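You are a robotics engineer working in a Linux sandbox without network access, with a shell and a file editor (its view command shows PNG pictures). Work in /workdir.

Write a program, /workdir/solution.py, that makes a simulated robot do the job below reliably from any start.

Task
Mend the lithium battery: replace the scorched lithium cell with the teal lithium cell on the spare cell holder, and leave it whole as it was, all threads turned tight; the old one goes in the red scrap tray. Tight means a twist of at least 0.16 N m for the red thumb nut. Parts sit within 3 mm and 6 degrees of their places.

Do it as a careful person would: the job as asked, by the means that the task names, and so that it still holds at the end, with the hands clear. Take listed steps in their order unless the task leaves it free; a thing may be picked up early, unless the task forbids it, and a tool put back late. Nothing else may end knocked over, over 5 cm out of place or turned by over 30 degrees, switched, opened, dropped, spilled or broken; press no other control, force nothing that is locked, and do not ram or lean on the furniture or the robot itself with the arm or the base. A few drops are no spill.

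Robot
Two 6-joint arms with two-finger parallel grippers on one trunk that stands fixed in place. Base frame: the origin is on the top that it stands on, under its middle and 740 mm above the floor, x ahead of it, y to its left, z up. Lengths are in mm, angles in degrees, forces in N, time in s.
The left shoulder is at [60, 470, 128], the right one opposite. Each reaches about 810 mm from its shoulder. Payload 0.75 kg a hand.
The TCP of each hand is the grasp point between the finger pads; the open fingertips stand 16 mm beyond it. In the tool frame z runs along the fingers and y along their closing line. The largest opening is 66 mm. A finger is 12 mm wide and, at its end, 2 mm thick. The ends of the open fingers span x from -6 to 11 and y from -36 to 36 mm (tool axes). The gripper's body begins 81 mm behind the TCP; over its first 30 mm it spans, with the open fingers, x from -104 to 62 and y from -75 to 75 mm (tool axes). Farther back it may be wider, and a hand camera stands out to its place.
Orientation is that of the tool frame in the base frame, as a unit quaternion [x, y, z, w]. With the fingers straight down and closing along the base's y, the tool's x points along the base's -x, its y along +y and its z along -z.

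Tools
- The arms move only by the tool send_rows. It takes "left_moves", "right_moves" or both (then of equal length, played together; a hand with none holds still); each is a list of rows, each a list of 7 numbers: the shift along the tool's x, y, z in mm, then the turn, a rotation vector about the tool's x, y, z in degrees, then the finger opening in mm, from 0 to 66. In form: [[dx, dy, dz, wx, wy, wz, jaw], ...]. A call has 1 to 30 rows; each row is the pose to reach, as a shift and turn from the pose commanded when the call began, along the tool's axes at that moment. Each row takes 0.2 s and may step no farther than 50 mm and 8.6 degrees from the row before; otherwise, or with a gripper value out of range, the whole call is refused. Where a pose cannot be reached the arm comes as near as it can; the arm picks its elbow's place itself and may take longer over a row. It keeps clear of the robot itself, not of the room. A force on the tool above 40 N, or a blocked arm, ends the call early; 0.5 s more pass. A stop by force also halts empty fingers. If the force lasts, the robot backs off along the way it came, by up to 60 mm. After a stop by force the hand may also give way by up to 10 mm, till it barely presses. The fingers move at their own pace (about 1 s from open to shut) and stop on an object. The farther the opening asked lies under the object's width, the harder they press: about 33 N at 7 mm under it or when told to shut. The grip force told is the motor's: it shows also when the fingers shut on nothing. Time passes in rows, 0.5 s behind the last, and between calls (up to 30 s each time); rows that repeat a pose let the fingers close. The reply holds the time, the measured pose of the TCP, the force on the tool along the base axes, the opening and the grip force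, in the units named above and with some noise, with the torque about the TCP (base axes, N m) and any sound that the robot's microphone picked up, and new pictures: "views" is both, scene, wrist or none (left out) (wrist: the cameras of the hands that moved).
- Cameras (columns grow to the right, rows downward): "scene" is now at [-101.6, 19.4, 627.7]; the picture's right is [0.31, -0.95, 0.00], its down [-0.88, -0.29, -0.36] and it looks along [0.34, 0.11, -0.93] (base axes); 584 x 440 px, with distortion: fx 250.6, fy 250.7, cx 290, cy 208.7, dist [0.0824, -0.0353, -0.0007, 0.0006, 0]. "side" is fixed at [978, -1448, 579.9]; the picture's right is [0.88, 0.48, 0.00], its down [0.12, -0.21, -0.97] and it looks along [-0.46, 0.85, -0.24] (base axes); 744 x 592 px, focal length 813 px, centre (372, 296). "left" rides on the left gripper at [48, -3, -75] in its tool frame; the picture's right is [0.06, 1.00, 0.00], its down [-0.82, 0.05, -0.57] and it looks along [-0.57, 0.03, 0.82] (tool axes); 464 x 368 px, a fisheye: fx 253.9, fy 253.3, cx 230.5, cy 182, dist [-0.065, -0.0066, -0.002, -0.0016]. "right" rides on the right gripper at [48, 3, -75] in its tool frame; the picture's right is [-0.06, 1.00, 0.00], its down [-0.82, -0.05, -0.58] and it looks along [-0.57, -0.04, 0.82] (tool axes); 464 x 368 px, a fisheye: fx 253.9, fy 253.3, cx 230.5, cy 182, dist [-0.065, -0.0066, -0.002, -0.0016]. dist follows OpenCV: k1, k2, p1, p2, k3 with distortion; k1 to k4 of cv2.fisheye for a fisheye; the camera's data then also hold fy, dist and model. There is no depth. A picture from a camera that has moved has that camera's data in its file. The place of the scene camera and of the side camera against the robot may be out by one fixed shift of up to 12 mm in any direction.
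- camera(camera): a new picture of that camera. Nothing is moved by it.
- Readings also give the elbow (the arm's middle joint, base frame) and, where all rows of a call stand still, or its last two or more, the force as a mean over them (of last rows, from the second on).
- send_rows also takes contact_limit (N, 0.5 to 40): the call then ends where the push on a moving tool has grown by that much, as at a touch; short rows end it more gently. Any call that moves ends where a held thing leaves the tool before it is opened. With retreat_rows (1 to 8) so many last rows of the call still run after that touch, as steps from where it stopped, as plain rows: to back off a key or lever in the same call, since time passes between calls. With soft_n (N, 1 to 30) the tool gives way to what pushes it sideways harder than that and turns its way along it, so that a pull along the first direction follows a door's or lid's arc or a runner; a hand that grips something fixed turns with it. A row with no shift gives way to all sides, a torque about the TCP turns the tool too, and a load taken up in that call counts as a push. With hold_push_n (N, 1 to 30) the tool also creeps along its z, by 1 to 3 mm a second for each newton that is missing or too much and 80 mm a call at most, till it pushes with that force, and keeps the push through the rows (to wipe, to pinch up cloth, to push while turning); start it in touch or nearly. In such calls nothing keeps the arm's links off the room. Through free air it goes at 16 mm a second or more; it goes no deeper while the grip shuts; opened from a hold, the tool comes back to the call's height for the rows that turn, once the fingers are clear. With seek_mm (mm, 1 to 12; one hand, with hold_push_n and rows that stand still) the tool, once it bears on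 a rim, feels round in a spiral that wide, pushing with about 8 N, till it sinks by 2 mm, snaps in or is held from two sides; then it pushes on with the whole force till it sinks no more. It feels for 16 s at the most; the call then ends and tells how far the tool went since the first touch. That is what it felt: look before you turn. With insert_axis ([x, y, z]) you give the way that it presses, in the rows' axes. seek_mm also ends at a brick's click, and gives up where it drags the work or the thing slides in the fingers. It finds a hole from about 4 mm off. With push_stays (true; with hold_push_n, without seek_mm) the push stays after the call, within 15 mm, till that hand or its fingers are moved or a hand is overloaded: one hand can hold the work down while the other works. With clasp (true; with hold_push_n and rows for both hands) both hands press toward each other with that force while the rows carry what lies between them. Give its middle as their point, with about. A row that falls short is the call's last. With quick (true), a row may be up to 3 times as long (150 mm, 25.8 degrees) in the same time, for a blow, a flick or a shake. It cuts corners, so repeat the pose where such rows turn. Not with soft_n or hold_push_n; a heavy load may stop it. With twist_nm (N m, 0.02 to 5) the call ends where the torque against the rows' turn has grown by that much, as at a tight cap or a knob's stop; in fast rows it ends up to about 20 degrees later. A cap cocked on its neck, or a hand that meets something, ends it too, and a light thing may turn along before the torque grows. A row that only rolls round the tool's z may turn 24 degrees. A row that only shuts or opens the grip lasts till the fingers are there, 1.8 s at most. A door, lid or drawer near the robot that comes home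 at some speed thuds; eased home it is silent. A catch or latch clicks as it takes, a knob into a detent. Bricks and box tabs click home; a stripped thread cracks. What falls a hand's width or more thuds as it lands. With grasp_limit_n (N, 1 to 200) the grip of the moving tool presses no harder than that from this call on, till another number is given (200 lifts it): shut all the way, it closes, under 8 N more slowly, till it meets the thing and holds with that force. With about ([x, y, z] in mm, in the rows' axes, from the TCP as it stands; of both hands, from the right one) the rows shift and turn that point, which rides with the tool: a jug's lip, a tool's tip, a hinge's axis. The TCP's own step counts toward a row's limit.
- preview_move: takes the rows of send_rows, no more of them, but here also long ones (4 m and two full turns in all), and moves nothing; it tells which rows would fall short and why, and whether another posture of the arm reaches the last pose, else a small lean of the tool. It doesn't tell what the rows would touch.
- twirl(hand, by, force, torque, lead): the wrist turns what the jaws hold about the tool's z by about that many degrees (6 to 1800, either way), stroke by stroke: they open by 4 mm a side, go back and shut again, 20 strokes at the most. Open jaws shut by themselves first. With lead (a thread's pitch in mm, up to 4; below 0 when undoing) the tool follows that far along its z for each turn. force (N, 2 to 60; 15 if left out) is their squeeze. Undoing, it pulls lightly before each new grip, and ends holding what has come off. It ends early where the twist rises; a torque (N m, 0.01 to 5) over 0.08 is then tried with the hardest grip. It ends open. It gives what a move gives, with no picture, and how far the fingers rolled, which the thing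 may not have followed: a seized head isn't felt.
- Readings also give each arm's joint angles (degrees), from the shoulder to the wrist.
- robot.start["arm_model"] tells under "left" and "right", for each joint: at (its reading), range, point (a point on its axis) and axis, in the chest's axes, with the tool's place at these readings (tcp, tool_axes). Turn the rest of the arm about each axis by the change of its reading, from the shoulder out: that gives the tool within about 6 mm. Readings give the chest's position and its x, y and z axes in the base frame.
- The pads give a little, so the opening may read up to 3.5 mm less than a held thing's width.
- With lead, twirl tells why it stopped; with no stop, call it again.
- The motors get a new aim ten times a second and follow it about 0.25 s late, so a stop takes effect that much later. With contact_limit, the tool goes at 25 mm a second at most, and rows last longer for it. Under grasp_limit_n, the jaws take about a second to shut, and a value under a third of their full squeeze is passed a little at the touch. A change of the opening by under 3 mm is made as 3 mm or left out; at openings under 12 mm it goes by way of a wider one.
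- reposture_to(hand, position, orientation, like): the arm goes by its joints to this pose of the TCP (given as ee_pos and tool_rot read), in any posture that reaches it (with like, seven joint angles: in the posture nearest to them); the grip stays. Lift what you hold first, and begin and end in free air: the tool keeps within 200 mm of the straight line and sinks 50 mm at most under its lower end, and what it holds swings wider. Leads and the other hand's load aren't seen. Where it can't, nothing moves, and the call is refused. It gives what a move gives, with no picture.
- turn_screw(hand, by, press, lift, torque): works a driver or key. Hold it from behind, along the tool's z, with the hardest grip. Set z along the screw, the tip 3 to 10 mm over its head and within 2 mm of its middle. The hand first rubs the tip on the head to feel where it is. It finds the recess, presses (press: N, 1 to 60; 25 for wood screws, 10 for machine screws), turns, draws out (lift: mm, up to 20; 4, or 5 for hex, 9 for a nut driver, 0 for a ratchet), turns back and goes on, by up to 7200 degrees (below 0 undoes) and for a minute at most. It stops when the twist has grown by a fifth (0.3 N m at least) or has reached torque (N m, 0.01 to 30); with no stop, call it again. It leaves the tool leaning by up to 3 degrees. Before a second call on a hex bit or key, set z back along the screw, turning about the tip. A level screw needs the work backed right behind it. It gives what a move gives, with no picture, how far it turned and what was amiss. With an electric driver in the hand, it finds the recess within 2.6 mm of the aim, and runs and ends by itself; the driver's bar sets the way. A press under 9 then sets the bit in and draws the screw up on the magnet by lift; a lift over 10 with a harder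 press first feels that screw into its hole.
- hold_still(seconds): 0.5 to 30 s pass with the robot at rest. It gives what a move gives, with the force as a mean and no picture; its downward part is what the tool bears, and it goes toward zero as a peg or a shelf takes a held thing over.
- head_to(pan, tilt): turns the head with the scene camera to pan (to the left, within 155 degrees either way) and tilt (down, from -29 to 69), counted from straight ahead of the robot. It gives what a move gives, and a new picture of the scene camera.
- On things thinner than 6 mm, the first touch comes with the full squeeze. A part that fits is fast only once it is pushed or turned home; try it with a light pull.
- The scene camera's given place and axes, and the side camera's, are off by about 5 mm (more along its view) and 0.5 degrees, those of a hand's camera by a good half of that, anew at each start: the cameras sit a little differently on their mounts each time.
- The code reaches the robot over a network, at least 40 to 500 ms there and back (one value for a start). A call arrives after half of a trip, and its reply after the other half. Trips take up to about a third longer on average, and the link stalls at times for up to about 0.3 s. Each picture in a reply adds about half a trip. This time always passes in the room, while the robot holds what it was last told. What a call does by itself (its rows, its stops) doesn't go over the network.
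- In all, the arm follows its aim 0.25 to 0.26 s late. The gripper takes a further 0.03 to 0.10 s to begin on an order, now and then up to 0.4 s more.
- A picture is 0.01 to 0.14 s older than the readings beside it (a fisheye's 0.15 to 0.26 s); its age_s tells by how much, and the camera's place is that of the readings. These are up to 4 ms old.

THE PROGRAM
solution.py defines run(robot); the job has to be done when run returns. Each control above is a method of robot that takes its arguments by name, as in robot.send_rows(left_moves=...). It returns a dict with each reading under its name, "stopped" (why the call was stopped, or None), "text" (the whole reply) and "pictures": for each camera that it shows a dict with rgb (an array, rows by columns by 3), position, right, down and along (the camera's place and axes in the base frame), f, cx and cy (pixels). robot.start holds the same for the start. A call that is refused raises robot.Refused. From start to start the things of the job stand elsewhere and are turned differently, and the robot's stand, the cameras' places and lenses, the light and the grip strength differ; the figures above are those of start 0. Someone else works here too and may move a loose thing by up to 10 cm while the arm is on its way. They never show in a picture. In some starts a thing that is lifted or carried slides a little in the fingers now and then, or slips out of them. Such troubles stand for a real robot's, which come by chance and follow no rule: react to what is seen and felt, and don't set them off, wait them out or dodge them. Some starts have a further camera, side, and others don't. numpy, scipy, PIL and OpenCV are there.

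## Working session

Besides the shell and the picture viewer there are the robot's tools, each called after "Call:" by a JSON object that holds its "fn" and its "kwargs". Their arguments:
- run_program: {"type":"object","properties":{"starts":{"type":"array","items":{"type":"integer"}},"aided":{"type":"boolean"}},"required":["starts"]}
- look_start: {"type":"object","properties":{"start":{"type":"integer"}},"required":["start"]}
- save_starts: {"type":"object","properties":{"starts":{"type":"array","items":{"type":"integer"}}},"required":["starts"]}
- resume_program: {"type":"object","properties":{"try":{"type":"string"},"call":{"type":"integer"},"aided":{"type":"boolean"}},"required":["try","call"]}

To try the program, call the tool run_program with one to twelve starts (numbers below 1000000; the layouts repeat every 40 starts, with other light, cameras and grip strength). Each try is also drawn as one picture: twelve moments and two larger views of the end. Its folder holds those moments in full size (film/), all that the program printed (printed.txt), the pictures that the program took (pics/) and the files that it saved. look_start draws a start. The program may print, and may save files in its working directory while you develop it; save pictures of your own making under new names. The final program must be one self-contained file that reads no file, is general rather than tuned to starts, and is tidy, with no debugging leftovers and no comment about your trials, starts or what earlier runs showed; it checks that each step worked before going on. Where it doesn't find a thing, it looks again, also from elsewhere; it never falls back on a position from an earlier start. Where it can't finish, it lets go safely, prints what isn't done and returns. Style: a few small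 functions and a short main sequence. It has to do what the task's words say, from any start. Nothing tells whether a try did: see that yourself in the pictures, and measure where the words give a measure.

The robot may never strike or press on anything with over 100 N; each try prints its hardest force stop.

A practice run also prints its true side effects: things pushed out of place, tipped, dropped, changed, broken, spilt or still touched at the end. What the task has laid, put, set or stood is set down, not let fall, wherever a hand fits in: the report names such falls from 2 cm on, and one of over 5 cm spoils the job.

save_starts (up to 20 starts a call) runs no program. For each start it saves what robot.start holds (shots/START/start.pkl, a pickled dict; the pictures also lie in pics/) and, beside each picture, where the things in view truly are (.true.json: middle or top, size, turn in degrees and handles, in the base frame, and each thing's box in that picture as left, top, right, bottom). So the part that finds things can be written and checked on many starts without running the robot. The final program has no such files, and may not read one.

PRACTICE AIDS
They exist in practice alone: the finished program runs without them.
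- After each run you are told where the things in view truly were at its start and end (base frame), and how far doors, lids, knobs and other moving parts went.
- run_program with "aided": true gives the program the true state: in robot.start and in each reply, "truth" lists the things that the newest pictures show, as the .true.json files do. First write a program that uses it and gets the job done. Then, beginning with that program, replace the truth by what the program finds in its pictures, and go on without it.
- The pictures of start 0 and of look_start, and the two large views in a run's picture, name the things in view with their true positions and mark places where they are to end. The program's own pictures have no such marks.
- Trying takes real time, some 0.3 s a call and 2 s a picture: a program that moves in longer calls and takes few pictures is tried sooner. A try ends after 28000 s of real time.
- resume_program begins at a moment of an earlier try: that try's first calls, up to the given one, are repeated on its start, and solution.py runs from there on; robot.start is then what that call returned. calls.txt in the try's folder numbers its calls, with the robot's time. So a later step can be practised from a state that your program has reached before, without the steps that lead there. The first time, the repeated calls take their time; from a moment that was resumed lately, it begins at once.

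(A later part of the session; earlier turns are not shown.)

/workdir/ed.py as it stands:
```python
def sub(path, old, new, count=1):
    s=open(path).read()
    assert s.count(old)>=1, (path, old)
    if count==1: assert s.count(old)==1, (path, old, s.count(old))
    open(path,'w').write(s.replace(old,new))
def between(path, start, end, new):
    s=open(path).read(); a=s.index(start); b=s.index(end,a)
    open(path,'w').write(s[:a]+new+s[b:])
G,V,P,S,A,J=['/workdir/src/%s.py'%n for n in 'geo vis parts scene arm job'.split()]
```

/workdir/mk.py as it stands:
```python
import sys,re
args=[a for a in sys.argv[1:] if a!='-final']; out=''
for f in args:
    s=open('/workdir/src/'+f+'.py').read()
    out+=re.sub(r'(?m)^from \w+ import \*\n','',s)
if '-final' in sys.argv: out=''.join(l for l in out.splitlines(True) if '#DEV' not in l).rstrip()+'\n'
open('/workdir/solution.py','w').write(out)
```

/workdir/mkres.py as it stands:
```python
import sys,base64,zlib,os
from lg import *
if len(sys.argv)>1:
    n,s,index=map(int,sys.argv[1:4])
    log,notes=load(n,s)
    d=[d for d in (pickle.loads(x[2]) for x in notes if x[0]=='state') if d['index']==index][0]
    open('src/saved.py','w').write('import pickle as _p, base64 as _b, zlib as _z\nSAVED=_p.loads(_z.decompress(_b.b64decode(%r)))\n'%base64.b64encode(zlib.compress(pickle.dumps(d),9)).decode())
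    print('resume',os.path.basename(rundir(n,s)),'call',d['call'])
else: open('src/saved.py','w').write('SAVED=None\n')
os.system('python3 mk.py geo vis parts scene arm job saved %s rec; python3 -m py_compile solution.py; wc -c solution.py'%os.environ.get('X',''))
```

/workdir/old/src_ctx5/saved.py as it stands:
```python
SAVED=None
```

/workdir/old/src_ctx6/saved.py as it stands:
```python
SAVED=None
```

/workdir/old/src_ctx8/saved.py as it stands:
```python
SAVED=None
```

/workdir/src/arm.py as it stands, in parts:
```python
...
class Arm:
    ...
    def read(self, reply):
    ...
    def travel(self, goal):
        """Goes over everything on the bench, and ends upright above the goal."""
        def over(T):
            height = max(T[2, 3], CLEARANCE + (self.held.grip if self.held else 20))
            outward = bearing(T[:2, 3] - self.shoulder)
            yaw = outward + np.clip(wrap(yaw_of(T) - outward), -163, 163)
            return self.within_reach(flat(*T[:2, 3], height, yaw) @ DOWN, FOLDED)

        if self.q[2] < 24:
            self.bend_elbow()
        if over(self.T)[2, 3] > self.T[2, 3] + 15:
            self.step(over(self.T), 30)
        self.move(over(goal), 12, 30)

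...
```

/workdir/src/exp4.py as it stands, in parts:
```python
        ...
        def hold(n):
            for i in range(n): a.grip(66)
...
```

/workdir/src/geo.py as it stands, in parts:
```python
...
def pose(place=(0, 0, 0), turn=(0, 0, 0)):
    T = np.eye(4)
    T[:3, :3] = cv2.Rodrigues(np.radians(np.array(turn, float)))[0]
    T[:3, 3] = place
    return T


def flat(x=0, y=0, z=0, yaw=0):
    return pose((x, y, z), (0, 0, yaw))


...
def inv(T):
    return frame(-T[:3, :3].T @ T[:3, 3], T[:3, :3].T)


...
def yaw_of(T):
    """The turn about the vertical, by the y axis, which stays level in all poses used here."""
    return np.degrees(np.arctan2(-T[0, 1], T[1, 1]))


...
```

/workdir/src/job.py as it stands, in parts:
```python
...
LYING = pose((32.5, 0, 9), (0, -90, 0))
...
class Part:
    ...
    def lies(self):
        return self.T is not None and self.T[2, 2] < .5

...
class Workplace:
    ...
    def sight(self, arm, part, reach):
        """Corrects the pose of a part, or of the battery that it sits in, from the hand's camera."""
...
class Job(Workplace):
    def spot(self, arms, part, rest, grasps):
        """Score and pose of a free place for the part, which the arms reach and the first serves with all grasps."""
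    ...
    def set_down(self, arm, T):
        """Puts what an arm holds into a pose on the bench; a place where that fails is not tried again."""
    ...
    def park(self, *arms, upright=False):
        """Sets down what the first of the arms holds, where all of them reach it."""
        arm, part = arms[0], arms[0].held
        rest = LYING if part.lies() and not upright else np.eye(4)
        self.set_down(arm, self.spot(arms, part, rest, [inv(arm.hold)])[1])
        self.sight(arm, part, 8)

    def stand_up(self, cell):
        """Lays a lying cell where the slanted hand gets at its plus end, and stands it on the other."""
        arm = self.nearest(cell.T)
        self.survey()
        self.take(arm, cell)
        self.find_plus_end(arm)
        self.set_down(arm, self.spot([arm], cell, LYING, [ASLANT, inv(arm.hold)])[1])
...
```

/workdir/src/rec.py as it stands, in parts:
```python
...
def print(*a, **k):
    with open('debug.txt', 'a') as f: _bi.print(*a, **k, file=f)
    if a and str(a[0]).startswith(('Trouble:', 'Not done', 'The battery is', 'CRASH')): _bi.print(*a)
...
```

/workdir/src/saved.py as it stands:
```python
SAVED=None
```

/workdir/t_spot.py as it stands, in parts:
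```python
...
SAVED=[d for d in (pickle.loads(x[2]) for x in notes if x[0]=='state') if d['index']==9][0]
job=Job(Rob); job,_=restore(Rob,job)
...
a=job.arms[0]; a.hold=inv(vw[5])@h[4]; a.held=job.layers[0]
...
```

```bash
cd /workdir; python3 - <<'E'
from ed import *
sub(J,'''        """Sets down what the first of the arms holds, where all of them reach it."""
        arm, part = arms[0], arms[0].held
        rest = LYING if part.lies() and not upright else np.eye(4)
        self.set_down(arm, self.spot(arms, part, rest, [inv(arm.hold)])[1])
        self.sight(arm, part, 8)
''','''        """Sets down what the first of the arms holds, where all of them reach it.

        If a leaning hand finds no room, a layer is set on one end first, so that the hand leans less."""
        arm, part = arms[0], arms[0].held
        rests = [LYING if part.lies() and not upright else np.eye(4)]
        rests += [pose((0, 0, 15), (0, tip, 0)) for tip in (13, -13) if part in self.layers]
        places = (self.spot(arms, part, rest, [inv(arm.hold)])[1] for rest in rests)
        self.set_down(arm, next((T for T in places if T is not None), None))
        if not part.lies():
            part.T = flat(*part.T[:2, 3], 0, yaw_of(part.T))
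        self.sight(arm, part, 8)
''')
sub(A,"if self.q[2] < 24:","if self.q[2] < 21:")
E
python3 - <<'E'
import sys; sys.argv=['x']
exec(open('/workdir/t_spot.py').read().split("if __name__")[0])
for tip in (13,-13):
    t=time.time(); s,T=job.spot([a],a.held,pose((0,0,15),(0,tip,0)),[inv(a.hold)]); print(tip,s)
E
python3 mkres.py 55 1031 9; cat >> src/saved.py <<'E'
SAVED['call']=264
for _a in SAVED['arms']:
    for _k in ('q','T','command','width'): _a.pop(_k)
E
python3 mk.py geo vis parts scene arm job saved rec; sed -n 256,300p runs/055_start1031/calls.txt | cut -c1-100
```

```text
[ -5.9   0.4  17.4 171.4  -0.9  54.3] [[ 0.8 -0.   0.6 -5.9]
 [-0.  -1.  -0.   0.4]
 [ 0.6  0.  -0.8 17.4]
 [ 0.   0.   0.   1. ]]
   spot spacer left [ 88 156   0] 0 12.0 2.8
13 2.7779788590680274
-13 -99
568412 solution.py
resume 055_start1031 call 256
256 619.5 s send_rows
257 621.7 s send_rows
258 626.1 s send_rows
259 629.5 s send_rows
260 630.3 s send_rows
261 630.6 s preview_move
262 632.6 s send_rows
263 634.0 s send_rows
264 634.8 s send_rows
265 636.3 s send_rows
266 638.5 s send_rows
267 640.1 s send_rows
268 643.6 s send_rows
269 644.6 s head_to
270 648.5 s send_rows
271 649.4 s send_rows
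272 652.3 s send_rows
273 653.1 s send_rows
274 653.4 s preview_move
275 653.4 s preview_move
276 655.4 s send_rows
277 656.2 s send_rows
278 658.2 s send_rows
279 659.5 s send_rows
280 660.9 s send_rows
281 662.5 s send_rows
282 663.9 s send_rows
283 665.1 s send_rows
284 667.4 s send_rows
285 668.2 s send_rows
286 670.4 s send_rows
287 673.8 s send_rows
288 674.9 s head_to
289 680.0 s send_rows
290 681.3 s send_rows
291 683.8 s send_rows
292 685.1 s send_rows
293 685.9 s send_rows
294 688.5 s send_rows
295 693.2 s send_rows
296 694.5 s send_rows
297 695.6 s head_to
298 697.6 s head_to
299 699.4 s head_to
300 701.1 s head_to
```

```bash
cd /workdir; python3 mkres.py 55 1031 9; python3 - <<'E'
import sys; sys.argv=['x']
exec(open('/workdir/t_spot.py').read().split("if __name__")[0])
i=SAVED['job']['layers'][0][1]
open('src/saved.py','a').write('''
SAVED['call']=297; SAVED['index']=8
for _a in SAVED['arms']:
    for _k in ('q','T','command','width'): _a.pop(_k)
SAVED['arms'][0].update(held=('#part',%d),hold=np.array(%r),jaw=0)
SAVED['job']['shunned']=[np.array([4,204,0])]
_steps=steps
def steps(job):
    s=_steps(job); s[8]=('free',job.free_hands); return s
'''%(i,a.hold.tolist()))
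E
python3 mk.py geo vis parts scene arm job saved rec; python3 -m py_compile solution.py
```

```text
568412 solution.py
resume 055_start1031 call 256
[ -5.9   0.4  17.4 171.4  -0.9  54.3] [[ 0.8 -0.   0.6 -5.9]
 [-0.  -1.  -0.   0.4]
 [ 0.6  0.  -0.8 17.4]
 [ 0.   0.   0.   1. ]]
```

Call:
{"fn": "resume_program", "kwargs": {"try": "055_start1031", "call": 297}}

```text
start 1031: the program ran to its end; ended at 1166 s after 221 calls; force stops 0; side effects: none; picture: runs/056_start1031/film.png
truly, at the start (base frame, mm): battery base middle [154.0, 49.0, 52.0], turned -34.0 degrees; teal lithium cell middle [128.0, 67.0, 41.0], turned -34.0 degrees; teal lithium cell middle [146.0, 55.0, 41.0], turned -34.0 degrees; teal lithium cell middle [261.0, -171.0, 33.0], turned 118.0 degrees; teal lithium cell middle [180.0, 31.0, 41.0], turned -34.0 degrees; grey battery hood middle [154.0, 49.0, 78.0], turned -34.0 degrees; red thumb nut middle [105.0, 83.0, 102.0], turned -34.0 degrees; red thumb nut middle [204.0, 15.0, 102.0], turned -34.0 degrees; scorched lithium cell middle [163.0, 43.0, 41.0], turned -34.0 degrees; red scrap tray top [241.0, 231.0, 4.0], turned -77.0 degrees; spare cell holder middle [282.0, -255.0, 11.0], turned -82.0 degrees; red scrap tray middle [241.0, 231.0, 14.0], turned -77.0 degrees; yellow polishing cloth middle [423.0, 360.0, 18.0], its own corners [[497.0, 340.0, 1.0], [512.0, 424.0, 7.0], [339.0, 337.0, 1.0], [414.0, 234.0, 1.0]], 29% lying open; battery leaflet middle [454.0, 10.0, 133.0], turned -91.0 degrees
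truly, at the end (base frame, mm): battery base middle [161.0, 58.0, 52.0], turned -37.0 degrees; teal lithium cell middle [136.0, 77.0, 41.0], turned -37.0 degrees; teal lithium cell middle [153.0, 65.0, 41.0], turned -37.0 degrees; teal lithium cell middle [169.0, 52.0, 41.0], turned -1.0 degrees; teal lithium cell middle [186.0, 39.0, 41.0], turned -37.0 degrees; grey battery hood middle [162.0, 58.0, 78.0], turned -38.0 degrees; red thumb nut middle [113.0, 95.0, 102.0], turned -42.0 degrees; red thumb nut middle [209.0, 22.0, 102.0], turned -91.0 degrees; scorched lithium cell middle [246.0, 238.0, 13.0], turned 15.0 degrees; red scrap tray top [241.0, 231.0, 4.0], turned -77.0 degrees; spare cell holder middle [282.0, -255.0, 11.0], turned -82.0 degrees; red scrap tray middle [241.0, 231.0, 14.0], turned -77.0 degrees; yellow polishing cloth middle [423.0, 360.0, 18.0], its own corners [[497.0, 340.0, 1.0], [512.0, 424.0, 7.0], [339.0, 337.0, 1.0], [414.0, 234.0, 1.0]], 29% lying open
The battery is mended.
```

```bash
cd /workdir; head -30 runs/056_start1031/debug.txt; python3 mkres.py
```

```text
   spot spacer left [ 88 156   0] 0 12.0 2.8
   hold spacer [-0.3  0.2  1.1  0.3  0.8 -0.1] z 16.5 1.00 29.0 px 2.9 
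   sight spacer 8 spacer [-0.3  1.5  0.1 -0.2] 1.00
== 9 fit the spacer call 310 t=725
   sight spacer 25 spacer [ 0.9  1.1  0.4 -0. ] 0.99
   sight spacer 5 spacer [-0.9 -0.6 -0.9  0. ] 0.99
   hold spacer [-0.8 -0.4 -0.4  0.4  0.4 -0.1] z 19.3 0.95 29.0 px 2.9 
   sight battery 25 battery [ 1.1  0.  -0.   1.2] 0.84
   sight battery 6 battery [ 0.2 -0.1 -0.  -0. ] 0.89
   hold spacer [-0.1  0.  -0.3  0.2 -0.   0.1] z 19.6 0.89 29.0 px 0.5 
   gate 104 [-0.2  0.4] [ 0.4 -0.3  0.2] at 95.0 
   gate 72 [-0.2 -0.4] [-1.   0.2  0.1] at 63.5 
   hold spacer [ 0.1  0.  -0.1  0.2  0.   0. ] z 19.5 0.93 29.0 px 0.3 
   sight spacer 6 battery [ 0.3 -0.4 -0.   0.2] 0.98
   seat spacer [-0.3  0.  -0.6  0.1  0.3  0. ] 0.99 
== 10 fit the board call 343 t=781
   sight board 25 board [ 0.4 -0.1 -0.1  0.1] 0.90
   sight board 5 board [-0.3 -0.   0.2 -0.1] 0.95
   hold board [ 0.2  0.4  0.3 -0.1 -0.9  0.1] z 23.2 0.80 16.8 px 2.1 
   sight battery 25 battery [ 0.2 -0.3 -0.   0.2] 0.98
   sight battery 6 battery [-0.2  0.3 -0.   0. ] 0.98
   hold board [ 0.   0.   0.1 -0.3 -0.1  0. ] z 23.1 0.79 16.8 px 0.5 
   gate 104 [-0.1  0.3] [ 0.3 -0.7 -0.2] at 93.3 
   gate 81 [0.2 0.2] [ 0.2  0.5 -0.1] at 74.3 
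   hold board [-0.  -0.  -0.9 -0.1 -0.2 -0. ] z 24.2 0.91 16.8 px 1.6 
   sight board 6 battery [ 0.3 -0.3 -0.  -0. ] 0.94
   seat board [-0.  -0.  -0.1 -0.  -0.1  0.1] 0.97 
== 11 fit the hood call 374 t=828
   sight hood 25 hood [-2.2  0.1 -0.  -1.4] 0.79
   sight hood 5 hood [-0.6  0.2 -0.4  0.2] 0.90
73329 solution.py
```

Call:
{"fn": "run_program", "kwargs": {"starts": [1028,1036,1037,1038,1039,1068,1071,1040,1041,1042,1043,1044]}}

```text
start 1028: the program ran to its end; ended at 1212 s after 457 calls; force stops 0; side effects: none; picture: runs/057_start1028/film.png
truly, at the start (base frame, mm): battery base middle [159.0, -72.0, 52.0], turned -31.0 degrees; teal lithium cell middle [132.0, -56.0, 41.0], turned -31.0 degrees; teal lithium cell middle [150.0, -67.0, 41.0], turned -31.0 degrees; teal lithium cell middle [207.0, -249.0, 33.0], turned 144.0 degrees; teal lithium cell middle [186.0, -89.0, 41.0], turned -31.0 degrees; grey battery hood middle [159.0, -72.0, 78.0], turned -31.0 degrees; red thumb nut middle [108.0, -41.0, 102.0], turned -31.0 degrees; red thumb nut middle [210.0, -103.0, 102.0], turned -31.0 degrees; scorched lithium cell middle [168.0, -78.0, 41.0], turned -31.0 degrees; red scrap tray top [265.0, 213.0, 4.0], turned -96.0 degrees; battery leaflet middle [413.0, -95.0, 133.0], turned -84.0 degrees; spare cell holder middle [250.0, -220.0, 11.0], turned -90.0 degrees; red scrap tray middle [265.0, 213.0, 14.0], turned -96.0 degrees; yellow polishing cloth middle [423.0, 360.0, 18.0], its own corners [[497.0, 340.0, 1.0], [512.0, 424.0, 7.0], [339.0, 337.0, 1.0], [414.0, 234.0, 1.0]], 29% lying open
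truly, at the end (base frame, mm): battery base middle [155.0, -77.0, 52.0], turned -34.0 degrees; teal lithium cell middle [129.0, -59.0, 41.0], turned -34.0 degrees; teal lithium cell middle [146.0, -71.0, 41.0], turned -34.0 degrees; teal lithium cell middle [163.0, -83.0, 41.0], turned 61.0 degrees; teal lithium cell middle [181.0, -95.0, 41.0], turned -34.0 degrees; orange cell spacer middle [154.0, -77.0, 70.0], turned -34.0 degrees; grey battery hood middle [155.0, -77.0, 78.0], turned -34.0 degrees; red thumb nut middle [105.0, -43.0, 102.0], turned -52.0 degrees; red thumb nut middle [204.0, -111.0, 102.0], turned -88.0 degrees; scorched lithium cell middle [288.0, 207.0, 13.0], turned -18.0 degrees; red scrap tray top [265.0, 213.0, 4.0], turned -96.0 degrees; spare cell holder middle [250.0, -220.0, 11.0], turned -90.0 degrees; yellow polishing cloth middle [423.0, 360.0, 18.0], its own corners [[497.0, 340.0, 1.0], [512.0, 424.0, 7.0], [339.0, 337.0, 1.0], [414.0, 234.0, 1.0]], 29% lying open; red scrap tray middle [265.0, 213.0, 14.0], turned -96.0 degrees; battery leaflet middle [413.0, -95.0, 133.0], turned -84.0 degrees
The battery is mended.

start 1036: the program ran to its end; ended at 1120 s after 475 calls; force stops 0; side effects: none; picture: runs/057_start1036/film.png
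truly, at the start (base frame, mm): battery base middle [200.0, -38.0, 52.0], turned -69.0 degrees; teal lithium cell middle [189.0, -8.0, 41.0], turned -69.0 degrees; teal lithium cell middle [197.0, -28.0, 41.0], turned -69.0 degrees; teal lithium cell middle [212.0, -288.0, 33.0], turned 92.0 degrees; teal lithium cell middle [212.0, -67.0, 41.0], turned -69.0 degrees; grey battery hood middle [200.0, -38.0, 78.0], turned -69.0 degrees; red thumb nut middle [179.0, 18.0, 102.0], turned -69.0 degrees; red thumb nut middle [222.0, -94.0, 102.0], turned -69.0 degrees; scorched lithium cell middle [204.0, -48.0, 41.0], turned -69.0 degrees; red scrap tray top [251.0, 167.0, 4.0], turned -86.0 degrees; battery leaflet middle [460.0, -123.0, 133.0], turned -84.0 degrees; red scrap tray middle [251.0, 167.0, 14.0], turned -86.0 degrees; spare cell holder middle [261.0, -262.0, 11.0], turned -92.0 degrees; yellow polishing cloth middle [423.0, 310.0, 18.0], its own corners [[497.0, 290.0, 1.0], [512.0, 374.0, 7.0], [339.0, 287.0, 1.0], [414.0, 184.0, 1.0]], 29% lying open
truly, at the end (base frame, mm): battery base middle [202.0, -28.0, 52.0], turned -67.0 degrees; teal lithium cell middle [190.0, 1.0, 41.0], turned -67.0 degrees; teal lithium cell middle [198.0, -18.0, 41.0], turned -67.0 degrees; teal lithium cell middle [206.0, -37.0, 41.0], turned 165.0 degrees; teal lithium cell middle [215.0, -57.0, 41.0], turned -67.0 degrees; grey battery hood middle [203.0, -27.0, 77.0], turned -67.0 degrees; red thumb nut middle [179.0, 28.0, 102.0], turned 128.0 degrees; red thumb nut middle [226.0, -83.0, 102.0], turned 175.0 degrees; scorched lithium cell middle [246.0, 190.0, 13.0], turned 65.0 degrees; red scrap tray top [251.0, 167.0, 4.0], turned -86.0 degrees; spare cell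 holder middle [261.0, -262.0, 11.0], turned -92.0 degrees; yellow polishing cloth middle [423.0, 310.0, 18.0], its own corners [[497.0, 290.0, 1.0], [512.0, 374.0, 7.0], [339.0, 287.0, 1.0], [414.0, 184.0, 1.0]], 29% lying open; red scrap tray middle [251.0, 167.0, 14.0], turned -86.0 degrees; battery leaflet middle [460.0, -123.0, 133.0], turned -84.0 degrees
The battery is mended.

start 1037: the program ran to its end; ended at 1096 s after 468 calls; force stops 0; side effects: none; picture: runs/057_start1037/film.png
truly, at the start (base frame, mm): battery base middle [188.0, 37.0, 52.0], turned -55.0 degrees; teal lithium cell middle [170.0, 63.0, 41.0], turned -55.0 degrees; teal lithium cell middle [182.0, 45.0, 41.0], turned -55.0 degrees; teal lithium cell middle [242.0, -129.0, 33.0], turned 93.0 degrees; teal lithium cell middle [206.0, 11.0, 41.0], turned -55.0 degrees; grey battery hood middle [188.0, 37.0, 78.0], turned -55.0 degrees; red thumb nut middle [154.0, 86.0, 102.0], turned -55.0 degrees; red thumb nut middle [222.0, -12.0, 102.0], turned -55.0 degrees; scorched lithium cell middle [194.0, 28.0, 41.0], turned -55.0 degrees; red scrap tray top [213.0, 289.0, 4.0], turned -78.0 degrees; battery leaflet middle [404.0, 63.0, 133.0], turned -86.0 degrees; yellow polishing cloth middle [373.0, 410.0, 18.0], its own corners [[447.0, 390.0, 1.0], [462.0, 474.0, 7.0], [289.0, 387.0, 1.0], [364.0, 284.0, 1.0]], 29% lying open; spare cell holder middle [222.0, -192.0, 11.0], turned -75.0 degrees; red scrap tray middle [213.0, 289.0, 14.0], turned -78.0 degrees
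truly, at the end (base frame, mm): battery base middle [185.0, 36.0, 52.0], turned -62.0 degrees; teal lithium cell middle [170.0, 64.0, 41.0], turned -62.0 degrees; teal lithium cell middle [180.0, 45.0, 41.0], turned -62.0 degrees; teal lithium cell middle [189.0, 27.0, 41.0], turned 90.0 degrees; teal lithium cell middle [200.0, 8.0, 41.0], turned -62.0 degrees; grey battery hood middle [185.0, 36.0, 78.0], turned -62.0 degrees; red thumb nut middle [156.0, 89.0, 102.0], turned -177.0 degrees; red thumb nut middle [213.0, -17.0, 102.0], turned -89.0 degrees; scorched lithium cell middle [207.0, 293.0, 13.0], turned 175.0 degrees; red scrap tray top [213.0, 289.0, 4.0], turned -78.0 degrees; red scrap tray middle [213.0, 289.0, 14.0], turned -78.0 degrees; yellow polishing cloth middle [373.0, 410.0, 18.0], its own corners [[447.0, 390.0, 1.0], [462.0, 474.0, 7.0], [289.0, 387.0, 1.0], [364.0, 284.0, 1.0]], 29% lying open; spare cell holder middle [222.0, -192.0, 11.0], turned -75.0 degrees; battery leaflet middle [404.0, 63.0, 133.0], turned -86.0 degrees
Trouble: the nut is not where it was
The battery is mended.

start 1038: the program ran to its end; ended at 1085 s after 470 calls; force stops 0; side effects: none; picture: runs/057_start1038/film.png
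truly, at the start (base frame, mm): battery base middle [142.0, -76.0, 52.0], turned -106.0 degrees; teal lithium cell middle [150.0, -46.0, 41.0], turned -106.0 degrees; teal lithium cell middle [144.0, -66.0, 41.0], turned -106.0 degrees; teal lithium cell middle [269.0, -265.0, 33.0], turned 154.0 degrees; teal lithium cell middle [133.0, -107.0, 41.0], turned -106.0 degrees; grey battery hood middle [142.0, -76.0, 78.0], turned -106.0 degrees; red thumb nut middle [158.0, -18.0, 102.0], turned -106.0 degrees; red thumb nut middle [125.0, -134.0, 102.0], turned -106.0 degrees; scorched lithium cell middle [139.0, -86.0, 41.0], turned -106.0 degrees; red scrap tray top [242.0, 250.0, 4.0], turned -85.0 degrees; battery leaflet middle [416.0, -32.0, 133.0], turned -91.0 degrees; spare cell holder middle [256.0, -216.0, 11.0], turned -101.0 degrees; red scrap tray middle [242.0, 250.0, 14.0], turned -85.0 degrees; yellow polishing cloth middle [423.0, 360.0, 18.0], its own corners [[497.0, 340.0, 1.0], [512.0, 424.0, 7.0], [339.0, 337.0, 1.0], [414.0, 234.0, 1.0]], 29% lying open
truly, at the end (base frame, mm): battery base middle [136.0, -85.0, 52.0], turned -105.0 degrees; teal lithium cell middle [144.0, -54.0, 41.0], turned -105.0 degrees; teal lithium cell middle [138.0, -75.0, 41.0], turned -105.0 degrees; teal lithium cell middle [133.0, -95.0, 41.0], turned 99.0 degrees; teal lithium cell middle [127.0, -115.0, 41.0], turned -105.0 degrees; orange cell spacer middle [136.0, -85.0, 70.0], turned -105.0 degrees; blue contact board middle [136.0, -86.0, 82.0], turned -105.0 degrees; grey battery hood middle [136.0, -86.0, 78.0], turned -105.0 degrees; red thumb nut middle [151.0, -27.0, 102.0], turned 74.0 degrees; red thumb nut middle [120.0, -143.0, 102.0],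 turned 137.0 degrees; scorched lithium cell middle [241.0, 251.0, 13.0], turned 170.0 degrees; red scrap tray top [242.0, 250.0, 4.0], turned -85.0 degrees; red scrap tray middle [242.0, 250.0, 14.0], turned -85.0 degrees; spare cell holder middle [256.0, -216.0, 11.0], turned -101.0 degrees; yellow polishing cloth middle [423.0, 360.0, 18.0], its own corners [[497.0, 340.0, 1.0], [512.0, 424.0, 7.0], [339.0, 337.0, 1.0], [414.0, 234.0, 1.0]], 29% lying open
The battery is mended.

start 1039: the program ran to its end; ended at 1086 s after 488 calls; force stops 0; side effects: none; picture: runs/057_start1039/film.png
truly, at the start (base frame, mm): battery base middle [180.0, 34.0, 52.0], turned -129.0 degrees; teal lithium cell middle [200.0, 58.0, 41.0], turned -129.0 degrees; teal lithium cell middle [187.0, 42.0, 41.0], turned -129.0 degrees; teal lithium cell middle [163.0, -241.0, 33.0], turned 26.0 degrees; teal lithium cell middle [160.0, 10.0, 41.0], turned -129.0 degrees; grey battery hood middle [180.0, 34.0, 78.0], turned -129.0 degrees; red thumb nut middle [218.0, 81.0, 102.0], turned -129.0 degrees; red thumb nut middle [142.0, -12.0, 102.0], turned -129.0 degrees; scorched lithium cell middle [174.0, 26.0, 41.0], turned -129.0 degrees; red scrap tray top [196.0, 219.0, 4.0], turned -95.0 degrees; battery leaflet middle [447.0, -81.0, 133.0], turned -93.0 degrees; red scrap tray middle [196.0, 219.0, 14.0], turned -95.0 degrees; yellow polishing cloth middle [373.0, 310.0, 18.0], its own corners [[447.0, 290.0, 1.0], [462.0, 374.0, 7.0], [289.0, 287.0, 1.0], [364.0, 184.0, 1.0]], 29% lying open; spare cell holder middle [227.0, -296.0, 11.0], turned -87.0 degrees
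truly, at the end (base frame, mm): battery base middle [177.0, 29.0, 52.0], turned -124.0 degrees; teal lithium cell middle [195.0, 55.0, 41.0], turned -125.0 degrees; teal lithium cell middle [183.0, 38.0, 41.0], turned -125.0 degrees; teal lithium cell middle [171.0, 21.0, 41.0], turned 13.0 degrees; teal lithium cell middle [159.0, 3.0, 41.0], turned -124.0 degrees; grey battery hood middle [178.0, 29.0, 78.0], turned -124.0 degrees; red thumb nut middle [211.0, 79.0, 102.0], turned -176.0 degrees; red thumb nut middle [143.0, -20.0, 102.0], turned -165.0 degrees; scorched lithium cell middle [206.0, 216.0, 13.0], turned -48.0 degrees; red scrap tray top [196.0, 219.0, 4.0], turned -95.0 degrees; spare cell holder middle [227.0, -296.0, 11.0], turned -87.0 degrees; yellow polishing cloth middle [373.0, 310.0, 18.0], its own corners [[447.0, 290.0, 1.0], [462.0, 374.0, 7.0], [289.0, 287.0, 1.0], [364.0, 184.0, 1.0]], 29% lying open; red scrap tray middle [196.0, 219.0, 14.0], turned -95.0 degrees; battery leaflet middle [447.0, -81.0, 133.0], turned -93.0 degrees
The battery is mended.

start 1068: the program ran to its end; ended at 1029 s after 459 calls; force stops 0; side effects: none; picture: runs/057_start1068/film.png
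truly, at the start (base frame, mm): battery base middle [159.0, -72.0, 52.0], turned -31.0 degrees; teal lithium cell middle [132.0, -56.0, 41.0], turned -31.0 degrees; teal lithium cell middle [150.0, -67.0, 41.0], turned -31.0 degrees; teal lithium cell middle [207.0, -249.0, 33.0], turned 144.0 degrees; teal lithium cell middle [186.0, -89.0, 41.0], turned -31.0 degrees; grey battery hood middle [159.0, -72.0, 78.0], turned -31.0 degrees; red thumb nut middle [108.0, -41.0, 102.0], turned -31.0 degrees; red thumb nut middle [210.0, -103.0, 102.0], turned -31.0 degrees; scorched lithium cell middle [168.0, -78.0, 41.0], turned -31.0 degrees; red scrap tray top [265.0, 213.0, 4.0], turned -96.0 degrees; battery leaflet middle [413.0, -95.0, 133.0], turned -84.0 degrees; red scrap tray middle [265.0, 213.0, 14.0], turned -96.0 degrees; spare cell holder middle [250.0, -220.0, 11.0], turned -90.0 degrees; yellow polishing cloth middle [423.0, 360.0, 18.0], its own corners [[497.0, 340.0, 1.0], [512.0, 424.0, 7.0], [339.0, 337.0, 1.0], [414.0, 234.0, 1.0]], 29% lying open
truly, at the end (base frame, mm): battery base middle [155.0, -77.0, 52.0], turned -37.0 degrees; teal lithium cell middle [130.0, -57.0, 41.0], turned -37.0 degrees; teal lithium cell middle [147.0, -70.0, 41.0], turned -37.0 degrees; teal lithium cell middle [164.0, -83.0, 41.0], turned 57.0 degrees; teal lithium cell middle [180.0, -96.0, 41.0], turned -37.0 degrees; orange cell spacer middle [155.0, -77.0, 70.0], turned -38.0 degrees; grey battery hood middle [155.0, -77.0, 78.0], turned -38.0 degrees; red thumb nut middle [108.0, -40.0, 102.0], turned -46.0 degrees; red thumb nut middle [203.0, -113.0, 102.0], turned -97.0 degrees; scorched lithium cell middle [275.0, 207.0, 13.0], turned -33.0 degrees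; red scrap tray top [265.0, 213.0, 4.0], turned -96.0 degrees; spare cell holder middle [250.0, -220.0, 11.0], turned -90.0 degrees; yellow polishing cloth middle [423.0, 360.0, 18.0], its own corners [[497.0, 340.0, 1.0], [512.0, 424.0, 7.0], [339.0, 337.0, 1.0], [414.0, 234.0, 1.0]], 29% lying open; red scrap tray middle [265.0, 213.0, 14.0], turned -96.0 degrees; battery leaflet middle [413.0, -95.0, 133.0], turned -84.0 degrees
The battery is mended.

start 1071: the program ran to its end; ended at 997 s after 451 calls; force stops 0; side effects: none; picture: runs/057_start1071/film.png
truly, at the start (base frame, mm): battery base middle [154.0, 49.0, 52.0], turned -34.0 degrees; teal lithium cell middle [128.0, 67.0, 41.0], turned -34.0 degrees; teal lithium cell middle [146.0, 55.0, 41.0], turned -34.0 degrees; teal lithium cell middle [261.0, -171.0, 33.0], turned 118.0 degrees; teal lithium cell middle [180.0, 31.0, 41.0], turned -34.0 degrees; grey battery hood middle [154.0, 49.0, 78.0], turned -34.0 degrees; red thumb nut middle [105.0, 83.0, 102.0], turned -34.0 degrees; red thumb nut middle [204.0, 15.0, 102.0], turned -34.0 degrees; scorched lithium cell middle [163.0, 43.0, 41.0], turned -34.0 degrees; red scrap tray top [241.0, 231.0, 4.0], turned -77.0 degrees; battery leaflet middle [454.0, 10.0, 133.0], turned -91.0 degrees; yellow polishing cloth middle [423.0, 360.0, 18.0], its own corners [[497.0, 340.0, 1.0], [512.0, 424.0, 7.0], [339.0, 337.0, 1.0], [414.0, 234.0, 1.0]], 29% lying open; red scrap tray middle [241.0, 231.0, 14.0], turned -77.0 degrees; spare cell holder middle [282.0, -255.0, 11.0], turned -82.0 degrees
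truly, at the end (base frame, mm): battery base middle [156.0, 49.0, 52.0], turned -35.0 degrees; teal lithium cell middle [130.0, 67.0, 41.0], turned -35.0 degrees; teal lithium cell middle [147.0, 55.0, 41.0], turned -35.0 degrees; teal lithium cell middle [164.0, 44.0, 41.0], turned -8.0 degrees; teal lithium cell middle [182.0, 31.0, 41.0], turned -35.0 degrees; orange cell spacer middle [156.0, 49.0, 71.0], turned -35.0 degrees; blue contact board middle [156.0, 49.0, 82.0], turned -35.0 degrees; grey battery hood middle [111.0, -180.0, 18.0], turned 81.0 degrees; red thumb nut middle [142.0, 205.0, 7.0], turned -64.0 degrees; red thumb nut middle [60.0, 206.0, 7.0], turned 121.0 degrees; scorched lithium cell middle [242.0, 235.0, 13.0], turned 14.0 degrees; red scrap tray top [241.0, 232.0, 4.0], turned -77.0 degrees; spare cell holder middle [282.0, -255.0, 11.0], turned -82.0 degrees; red scrap tray middle [241.0, 232.0, 14.0], turned -77.0 degrees; yellow polishing cloth middle [423.0, 360.0, 18.0], its own corners [[497.0, 340.0, 1.0], [512.0, 424.0, 7.0], [339.0, 337.0, 1.0], [414.0, 234.0, 1.0]], 29% lying open
Trouble: the battery is not where it was
Trouble: the battery is not where it was
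Trouble: the battery is not where it was
Trouble: the battery is not where it was
Trouble: the battery is not where it was
Not done: fit the hood, fasten the nut, fasten the nut

start 1040: the program ran to its end; ended at 1351 s after 506 calls; force stops 0; side effects: none; picture: runs/057_start1040/film.png
truly, at the start (base frame, mm): battery base middle [139.0, 150.0, 52.0], turned 68.0 degrees; teal lithium cell middle [128.0, 121.0, 41.0], turned 68.0 degrees; teal lithium cell middle [136.0, 140.0, 41.0], turned 68.0 degrees; teal lithium cell middle [-43.0, 235.0, 33.0], turned 146.0 degrees; teal lithium cell middle [151.0, 179.0, 41.0], turned 68.0 degrees; grey battery hood middle [139.0, 150.0, 78.0], turned 68.0 degrees; red thumb nut middle [117.0, 95.0, 102.0], turned 68.0 degrees; red thumb nut middle [162.0, 206.0, 102.0], turned 68.0 degrees; scorched lithium cell middle [143.0, 160.0, 41.0], turned 68.0 degrees; red scrap tray top [8.0, -198.0, 4.0], turned 88.0 degrees
truly, at the end (base frame, mm): battery base middle [127.0, 153.0, 52.0], turned 72.0 degrees; teal lithium cell middle [117.0, 123.0, 41.0], turned 72.0 degrees; teal lithium cell middle [124.0, 143.0, 41.0], turned 72.0 degrees; teal lithium cell middle [130.0, 163.0, 41.0], turned 47.0 degrees; teal lithium cell middle [136.0, 183.0, 41.0], turned 72.0 degrees; grey battery hood middle [127.0, 152.0, 78.0], turned 72.0 degrees; red thumb nut middle [108.0, 96.0, 102.0], turned -92.0 degrees; red thumb nut middle [145.0, 210.0, 102.0], turned -48.0 degrees; scorched lithium cell middle [-2.0, -195.0, 13.0], turned 117.0 degrees; red scrap tray top [8.0, -199.0, 4.0], turned 88.0 degrees; spare cell holder middle [0.0, 270.0, 11.0], turned 90.0 degrees; red scrap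 tray middle [8.0, -199.0, 14.0], turned 88.0 degrees
Trouble: the nut is not where it was
The battery is mended.

start 1041: the program ran to its end; ended at 1129 s after 493 calls; force stops 0; side effects: none; picture: runs/057_start1041/film.png
truly, at the start (base frame, mm): battery base middle [266.0, -79.0, 52.0], turned -112.0 degrees; teal lithium cell middle [278.0, -49.0, 41.0], turned -112.0 degrees; teal lithium cell middle [270.0, -69.0, 41.0], turned -112.0 degrees; teal lithium cell middle [233.0, -273.0, 33.0], turned 140.0 degrees; teal lithium cell middle [255.0, -108.0, 41.0], turned -112.0 degrees; grey battery hood middle [266.0, -79.0, 78.0], turned -112.0 degrees; red thumb nut middle [288.0, -23.0, 102.0], turned -112.0 degrees; red thumb nut middle [244.0, -134.0, 102.0], turned -112.0 degrees; scorched lithium cell middle [263.0, -88.0, 41.0], turned -112.0 degrees; red scrap tray top [241.0, 162.0, 4.0], turned -81.0 degrees; battery leaflet middle [459.0, -59.0, 133.0], turned -88.0 degrees; spare cell holder middle [293.0, -240.0, 11.0], turned -96.0 degrees; red scrap tray middle [241.0, 162.0, 14.0], turned -81.0 degrees; yellow polishing cloth middle [423.0, 310.0, 18.0], its own corners [[497.0, 290.0, 1.0], [512.0, 374.0, 7.0], [339.0, 288.0, 1.0], [414.0, 185.0, 1.0]], 29% lying open
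truly, at the end (base frame, mm): battery base middle [261.0, -81.0, 52.0], turned -118.0 degrees; teal lithium cell middle [275.0, -53.0, 41.0], turned -118.0 degrees; teal lithium cell middle [266.0, -72.0, 41.0], turned -118.0 degrees; teal lithium cell middle [256.0, -90.0, 41.0], turned 151.0 degrees; teal lithium cell middle [246.0, -109.0, 41.0], turned -118.0 degrees; orange cell spacer middle [261.0, -81.0, 70.0], turned -118.0 degrees; blue contact board middle [261.0, -80.0, 82.0], turned -118.0 degrees; grey battery hood middle [261.0, -81.0, 78.0], turned -118.0 degrees; red thumb nut middle [289.0, -28.0, 102.0], turned 84.0 degrees; red thumb nut middle [232.0, -134.0, 102.0], turned -163.0 degrees; scorched lithium cell middle [249.0, 166.0, 13.0], turned -50.0 degrees; red scrap tray top [241.0, 162.0, 4.0], turned -81.0 degrees; spare cell holder middle [293.0, -240.0, 11.0], turned -96.0 degrees; yellow polishing cloth middle [423.0, 310.0, 18.0], its own corners [[497.0, 290.0, 1.0], [512.0, 374.0, 7.0], [339.0, 288.0, 1.0], [414.0, 185.0, 1.0]], 29% lying open; red scrap tray middle [241.0, 162.0, 14.0], turned -81.0 degrees
The battery is mended.

start 1042: the program ran to its end; ended at 1080 s after 470 calls; force stops 0; side effects: none; picture: runs/057_start1042/film.png
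truly, at the start (base frame, mm): battery base middle [164.0, 17.0, 52.0], turned -137.0 degrees; teal lithium cell middle [187.0, 38.0, 41.0], turned -137.0 degrees; teal lithium cell middle [172.0, 24.0, 41.0], turned -137.0 degrees; teal lithium cell middle [230.0, -263.0, 37.0], turned -94.0 degrees; teal lithium cell middle [141.0, -5.0, 41.0], turned -137.0 degrees; grey battery hood middle [164.0, 17.0, 78.0], turned -137.0 degrees; red thumb nut middle [208.0, 58.0, 102.0], turned -137.0 degrees; red thumb nut middle [120.0, -24.0, 102.0], turned -137.0 degrees; scorched lithium cell middle [156.0, 10.0, 41.0], turned -137.0 degrees; red scrap tray top [194.0, 197.0, 4.0], turned -93.0 degrees; battery leaflet middle [393.0, -133.0, 133.0], turned -93.0 degrees; yellow polishing cloth middle [373.0, 310.0, 18.0], its own corners [[447.0, 290.0, 1.0], [462.0, 374.0, 7.0], [289.0, 288.0, 1.0], [364.0, 185.0, 1.0]], 29% lying open; red scrap tray middle [194.0, 197.0, 14.0], turned -93.0 degrees; spare cell holder middle [230.0, -263.0, 11.0], turned -94.0 degrees
truly, at the end (base frame, mm): battery base middle [167.0, 17.0, 52.0], turned -139.0 degrees; teal lithium cell middle [191.0, 37.0, 41.0], turned -139.0 degrees; teal lithium cell middle [176.0, 23.0, 41.0], turned -139.0 degrees; teal lithium cell middle [160.0, 10.0, 41.0], turned 124.0 degrees; teal lithium cell middle [144.0, -4.0, 41.0], turned -139.0 degrees; grey battery hood middle [168.0, 17.0, 78.0], turned -140.0 degrees; red thumb nut middle [213.0, 56.0, 102.0], turned -163.0 degrees; red thumb nut middle [122.0, -22.0, 102.0], turned -14.0 degrees; scorched lithium cell middle [199.0, 198.0, 13.0], turned 117.0 degrees; red scrap tray top [194.0, 197.0, 4.0], turned -93.0 degrees;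 spare cell holder middle [230.0, -262.0, 11.0], turned -94.0 degrees; yellow polishing cloth middle [373.0, 310.0, 18.0], its own corners [[447.0, 290.0, 1.0], [462.0, 374.0, 7.0], [289.0, 288.0, 1.0], [364.0, 185.0, 1.0]], 29% lying open; red scrap tray middle [194.0, 197.0, 14.0], turned -93.0 degrees; battery leaflet middle [393.0, -133.0, 133.0], turned -93.0 degrees
The battery is mended.

start 1043: the program ran to its end; ended at 1272 s after 504 calls; force stops 0; side effects: none; picture: runs/057_start1043/film.png
truly, at the start (base frame, mm): battery base middle [188.0, -25.0, 52.0], turned -49.0 degrees; teal lithium cell middle [168.0, -1.0, 41.0], turned -49.0 degrees; teal lithium cell middle [181.0, -17.0, 41.0], turned -49.0 degrees; teal lithium cell middle [243.0, -268.0, 33.0], turned -115.0 degrees; teal lithium cell middle [209.0, -48.0, 41.0], turned -49.0 degrees; grey battery hood middle [188.0, -25.0, 78.0], turned -49.0 degrees; red thumb nut middle [149.0, 20.0, 102.0], turned -49.0 degrees; red thumb nut middle [228.0, -70.0, 102.0], turned -49.0 degrees; scorched lithium cell middle [195.0, -33.0, 41.0], turned -49.0 degrees; red scrap tray top [261.0, 230.0, 4.0], turned -80.0 degrees; battery leaflet middle [433.0, -78.0, 133.0], turned -97.0 degrees; red scrap tray middle [261.0, 230.0, 14.0], turned -80.0 degrees; spare cell holder middle [268.0, -192.0, 11.0], turned -97.0 degrees; yellow polishing cloth middle [423.0, 360.0, 18.0], its own corners [[497.0, 340.0, 1.0], [512.0, 424.0, 7.0], [339.0, 338.0, 1.0], [414.0, 235.0, 1.0]], 29% lying open
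truly, at the end (base frame, mm): battery base middle [176.0, -23.0, 52.0], turned -56.0 degrees; teal lithium cell middle [159.0, 3.0, 41.0], turned -56.0 degrees; teal lithium cell middle [170.0, -15.0, 41.0], turned -56.0 degrees; teal lithium cell middle [182.0, -32.0, 41.0], turned -71.0 degrees; teal lithium cell middle [194.0, -50.0, 41.0], turned -56.0 degrees; grey battery hood middle [177.0, -24.0, 78.0], turned -56.0 degrees; red thumb nut middle [143.0, 26.0, 102.0], turned -128.0 degrees; red thumb nut middle [210.0, -73.0, 102.0], turned -119.0 degrees; scorched lithium cell middle [269.0, 232.0, 13.0], turned 176.0 degrees; red scrap tray top [261.0, 230.0, 4.0], turned -80.0 degrees; red scrap tray middle [261.0, 230.0, 14.0], turned -80.0 degrees; yellow polishing cloth middle [423.0, 360.0, 18.0], its own corners [[497.0, 340.0, 1.0], [512.0, 424.0, 7.0], [339.0, 338.0, 1.0], [414.0, 235.0, 1.0]], 29% lying open; spare cell holder middle [268.0, -192.0, 11.0], turned -97.0 degrees; battery leaflet middle [433.0, -78.0, 133.0], turned -97.0 degrees
Trouble: the board is not where it was
The battery is mended.

start 1044: the program ran to its end; ended at 1155 s after 477 calls; force stops 0; side effects: none; picture: runs/057_start1044/film.png
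truly, at the start (base frame, mm): battery base middle [236.0, -120.0, 52.0], turned -124.0 degrees; teal lithium cell middle [253.0, -93.0, 41.0], turned -124.0 degrees; teal lithium cell middle [242.0, -111.0, 41.0], turned -124.0 degrees; teal lithium cell middle [188.0, -240.0, 33.0], turned -177.0 degrees; teal lithium cell middle [218.0, -146.0, 41.0], turned -124.0 degrees; grey battery hood middle [236.0, -120.0, 78.0], turned -124.0 degrees; red thumb nut middle [269.0, -70.0, 102.0], turned -124.0 degrees; red thumb nut middle [202.0, -169.0, 102.0], turned -124.0 degrees; scorched lithium cell middle [230.0, -128.0, 41.0], turned -124.0 degrees; red scrap tray top [196.0, 200.0, 4.0], turned -86.0 degrees; battery leaflet middle [463.0, -55.0, 133.0], turned -89.0 degrees; red scrap tray middle [196.0, 200.0, 14.0], turned -86.0 degrees; spare cell holder middle [228.0, -309.0, 11.0], turned -97.0 degrees; yellow polishing cloth middle [373.0, 310.0, 18.0], its own corners [[447.0, 290.0, 1.0], [462.0, 374.0, 7.0], [289.0, 287.0, 1.0], [364.0, 184.0, 1.0]], 29% lying open
truly, at the end (base frame, mm): battery base middle [231.0, -124.0, 52.0], turned -125.0 degrees; teal lithium cell middle [250.0, -98.0, 41.0], turned -125.0 degrees; teal lithium cell middle [237.0, -115.0, 41.0], turned -125.0 degrees; teal lithium cell middle [226.0, -132.0, 41.0], turned 178.0 degrees; teal lithium cell middle [213.0, -149.0, 41.0], turned -125.0 degrees; blue contact board middle [232.0, -123.0, 82.0], turned -126.0 degrees; grey battery hood middle [232.0, -123.0, 78.0], turned -126.0 degrees; red thumb nut middle [266.0, -75.0, 102.0], turned 92.0 degrees; red thumb nut middle [197.0, -173.0, 102.0], turned 174.0 degrees; scorched lithium cell middle [210.0, 218.0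, 13.0], turned -144.0 degrees; red scrap tray top [196.0, 200.0, 4.0], turned -86.0 degrees; spare cell holder middle [228.0, -309.0, 11.0], turned -97.0 degrees; yellow polishing cloth middle [373.0, 310.0, 18.0], its own corners [[447.0, 290.0, 1.0], [462.0, 374.0, 7.0], [289.0, 287.0, 1.0], [364.0, 184.0, 1.0]], 29% lying open; red scrap tray middle [196.0, 200.0, 14.0], turned -86.0 degrees
Trouble: the spacer is not where it was
The battery is mended.
```

```bash
cd /workdir; sed -n '/== 11/,$p' runs/057_start1071/debug.txt | cut -c1-150; cat show.py
```

```text
== 11 fit the hood call 307 t=710
   sight hood 25 hood [-2.6  1.1 -0.  -1.2] 0.71
   sight hood 5 hood [-0.5 -0.2  0.3  0.1] 0.88
   hold hood [ 0.2  0.1  0.1 -0.2 -0.3  0.2] z 32.5 0.93 41.0 px 1.9 
   sight battery 25 battery [ 0.  0. -0. -0.] 0.00
Trouble: the battery is not where it was
   at call 323 t=739
   spot hood right [ 112 -180    0] 260 42.387596 17.8
   hold hood [-0.2  0.1 -0.   0.3  0.1 -0. ] z 32.5 0.96 41.0 px 0.6 
   sight hood 8 hood [0.4 0.  0.5 0.3] 0.87
scene battery [(0.57, array([164.,  48.,   0.]))]
   confirm battery [(0.67, 0.83, array([161.9,  49. ,  -0. ])), (0.3, 0.82, array([162. ,  48.9,  -0.5]))] 
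   sight hood 25 hood [ 1.  -0.9  0.2  0. ] 0.72
   sight hood 5 hood [-0.9  0.8  0.2 -0.1] 0.87
   hold hood [-0.1 -0.1 -0.1 -0.1 -0.3  0.1] z 32.3 0.96 41.0 px 1.2 
   sight battery 25 battery [0. 0. 0. 0.] 0.00
Trouble: the battery is not where it was
   at call 352 t=798
   spot hood right [ 112 -180    0] 260 42.387596 17.8
   hold hood [-0.5 -0.1 -0.1  0.  -0.3  0.1] z 32.3 0.97 41.0 px 2.4 
   sight hood 8 hood [ 0.3 -0.5  0.6  0.2] 0.86
scene battery [(0.57, array([164.,  48.,   0.]))]
   confirm battery [(0.67, 0.83, array([161.7,  48.9,  -0. ])), (0.3, 0.81, array([161.8,  48.8,  -0.5]))] 
   sight hood 25 hood [ 1.  -0.8 -0.  -0. ] 0.73
   sight hood 5 hood [-0.7  0.7  0.1 -0. ] 0.87
   hold hood [-0.1  0.1  0.1 -0.1 -0.3 -0.1] z 31.4 0.97 41.0 px 1.3 
   sight battery 25 battery [ 0. -0.  0.  0.] 0.00
Trouble: the battery is not where it was
   at call 381 t=856
   spot hood right [ 112 -180    0] 260 42.387596 17.8
   hold hood [-0.4  0.   0.   0.1  0.  -0. ] z 31.4 0.95 41.0 px 1.3 
   sight hood 8 hood [ 0.1 -1.1  0.8  0.2] 0.88
scene battery [(0.57, array([164.,  48.,   0.]))]
   confirm battery [(0.67, 0.84, array([161.6,  49.1,  -0. ])), (0.3, 0.82, array([161.6,  49. ,  -0.5]))] 
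   sight hood 25 hood [ 1.1 -1.  -0.2 -0. ] 0.73
   sight hood 5 hood [-1.1  1.1  0.1  0.1] 0.86
   hold hood [-0.3  0.4  0.1 -0.  -0.3 -0. ] z 31.7 0.96 41.0 px 2.1 
   sight battery 25 battery [ 0. -0.  0.  0.] 0.00
Trouble: the battery is not where it was
   at call 410 t=914
   spot hood right [ 112 -180    0] 260 42.387596 17.7
   hold hood [-0.4 -0.   0.  -0.   0.  -0. ] z 31.6 0.96 41.0 px 1.3 
   sight hood 8 hood [ 0.3 -0.1  0.9  0.1] 0.87
scene battery [(0.57, array([164.,  48.,   0.]))]
   confirm battery [(0.67, 0.84, array([161.9,  49.2,  -0. ])), (0.3, 0.83, array([161.9,  49.1,  -0.5]))] 
   sight hood 25 hood [ 0.9 -0.9 -0.2  0. ] 0.73
   sight hood 5 hood [-0.8  0.6  0.1  0. ] 0.86
   hold hood [-0.3  0.7  0.2  0.2 -0.3 -0.2] z 32.1 0.96 41.0 px 2.4 
   sight battery 25 battery [ 0. -0.  0.  0.] 0.00
Trouble: the battery is not where it was
   at call 439 t=972
   spot hood right [ 112 -180    0] 260 42.387596 17.8
   hold hood [-0.4 -0.   0.  -0.  -0.  -0. ] z 32.1 0.97 41.0 px 1.3 
   sight hood 8 hood [0.4 1.3 0.6 0.2] 0.87
Not done: fit the hood, fasten the nut, fasten the nut
import sys
from lg import *
from vis import *
from parts import *
n,s=int(sys.argv[1]),int(sys.argv[2]); tags=sys.argv[3].split(','); sel=eval('np.s_[%s]'%sys.argv[4]) if len(sys.argv)>4 else np.s_[:]
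cols=int(sys.argv[5]) if len(sys.argv)>5 else 4; sc=float(sys.argv[6]) if len(sys.argv)>6 else 1
log,notes=load(n,s); V=[v for v in views(n,None,s) if any(v.tag.startswith(t) for t in tags)][sel]; ims=[]
for v in V:
    for x in notes:
        if x[1]==v.i and x[0]=='fit': v.settle(x[2],x[4],0,0,x[7])
        if x[1]==v.i and x[0]=='hold': v.fit(x[2],x[4],v.tool,0,0,[1]*6,x[5])
    ims.append(dots(v,2))
import os
if os.path.exists('v/m.png'): os.remove('v/m.png')
mont(ims,'v/m.png',cols,sc/2,['%d %s'%(v.i,v.tag) for v in V])
```

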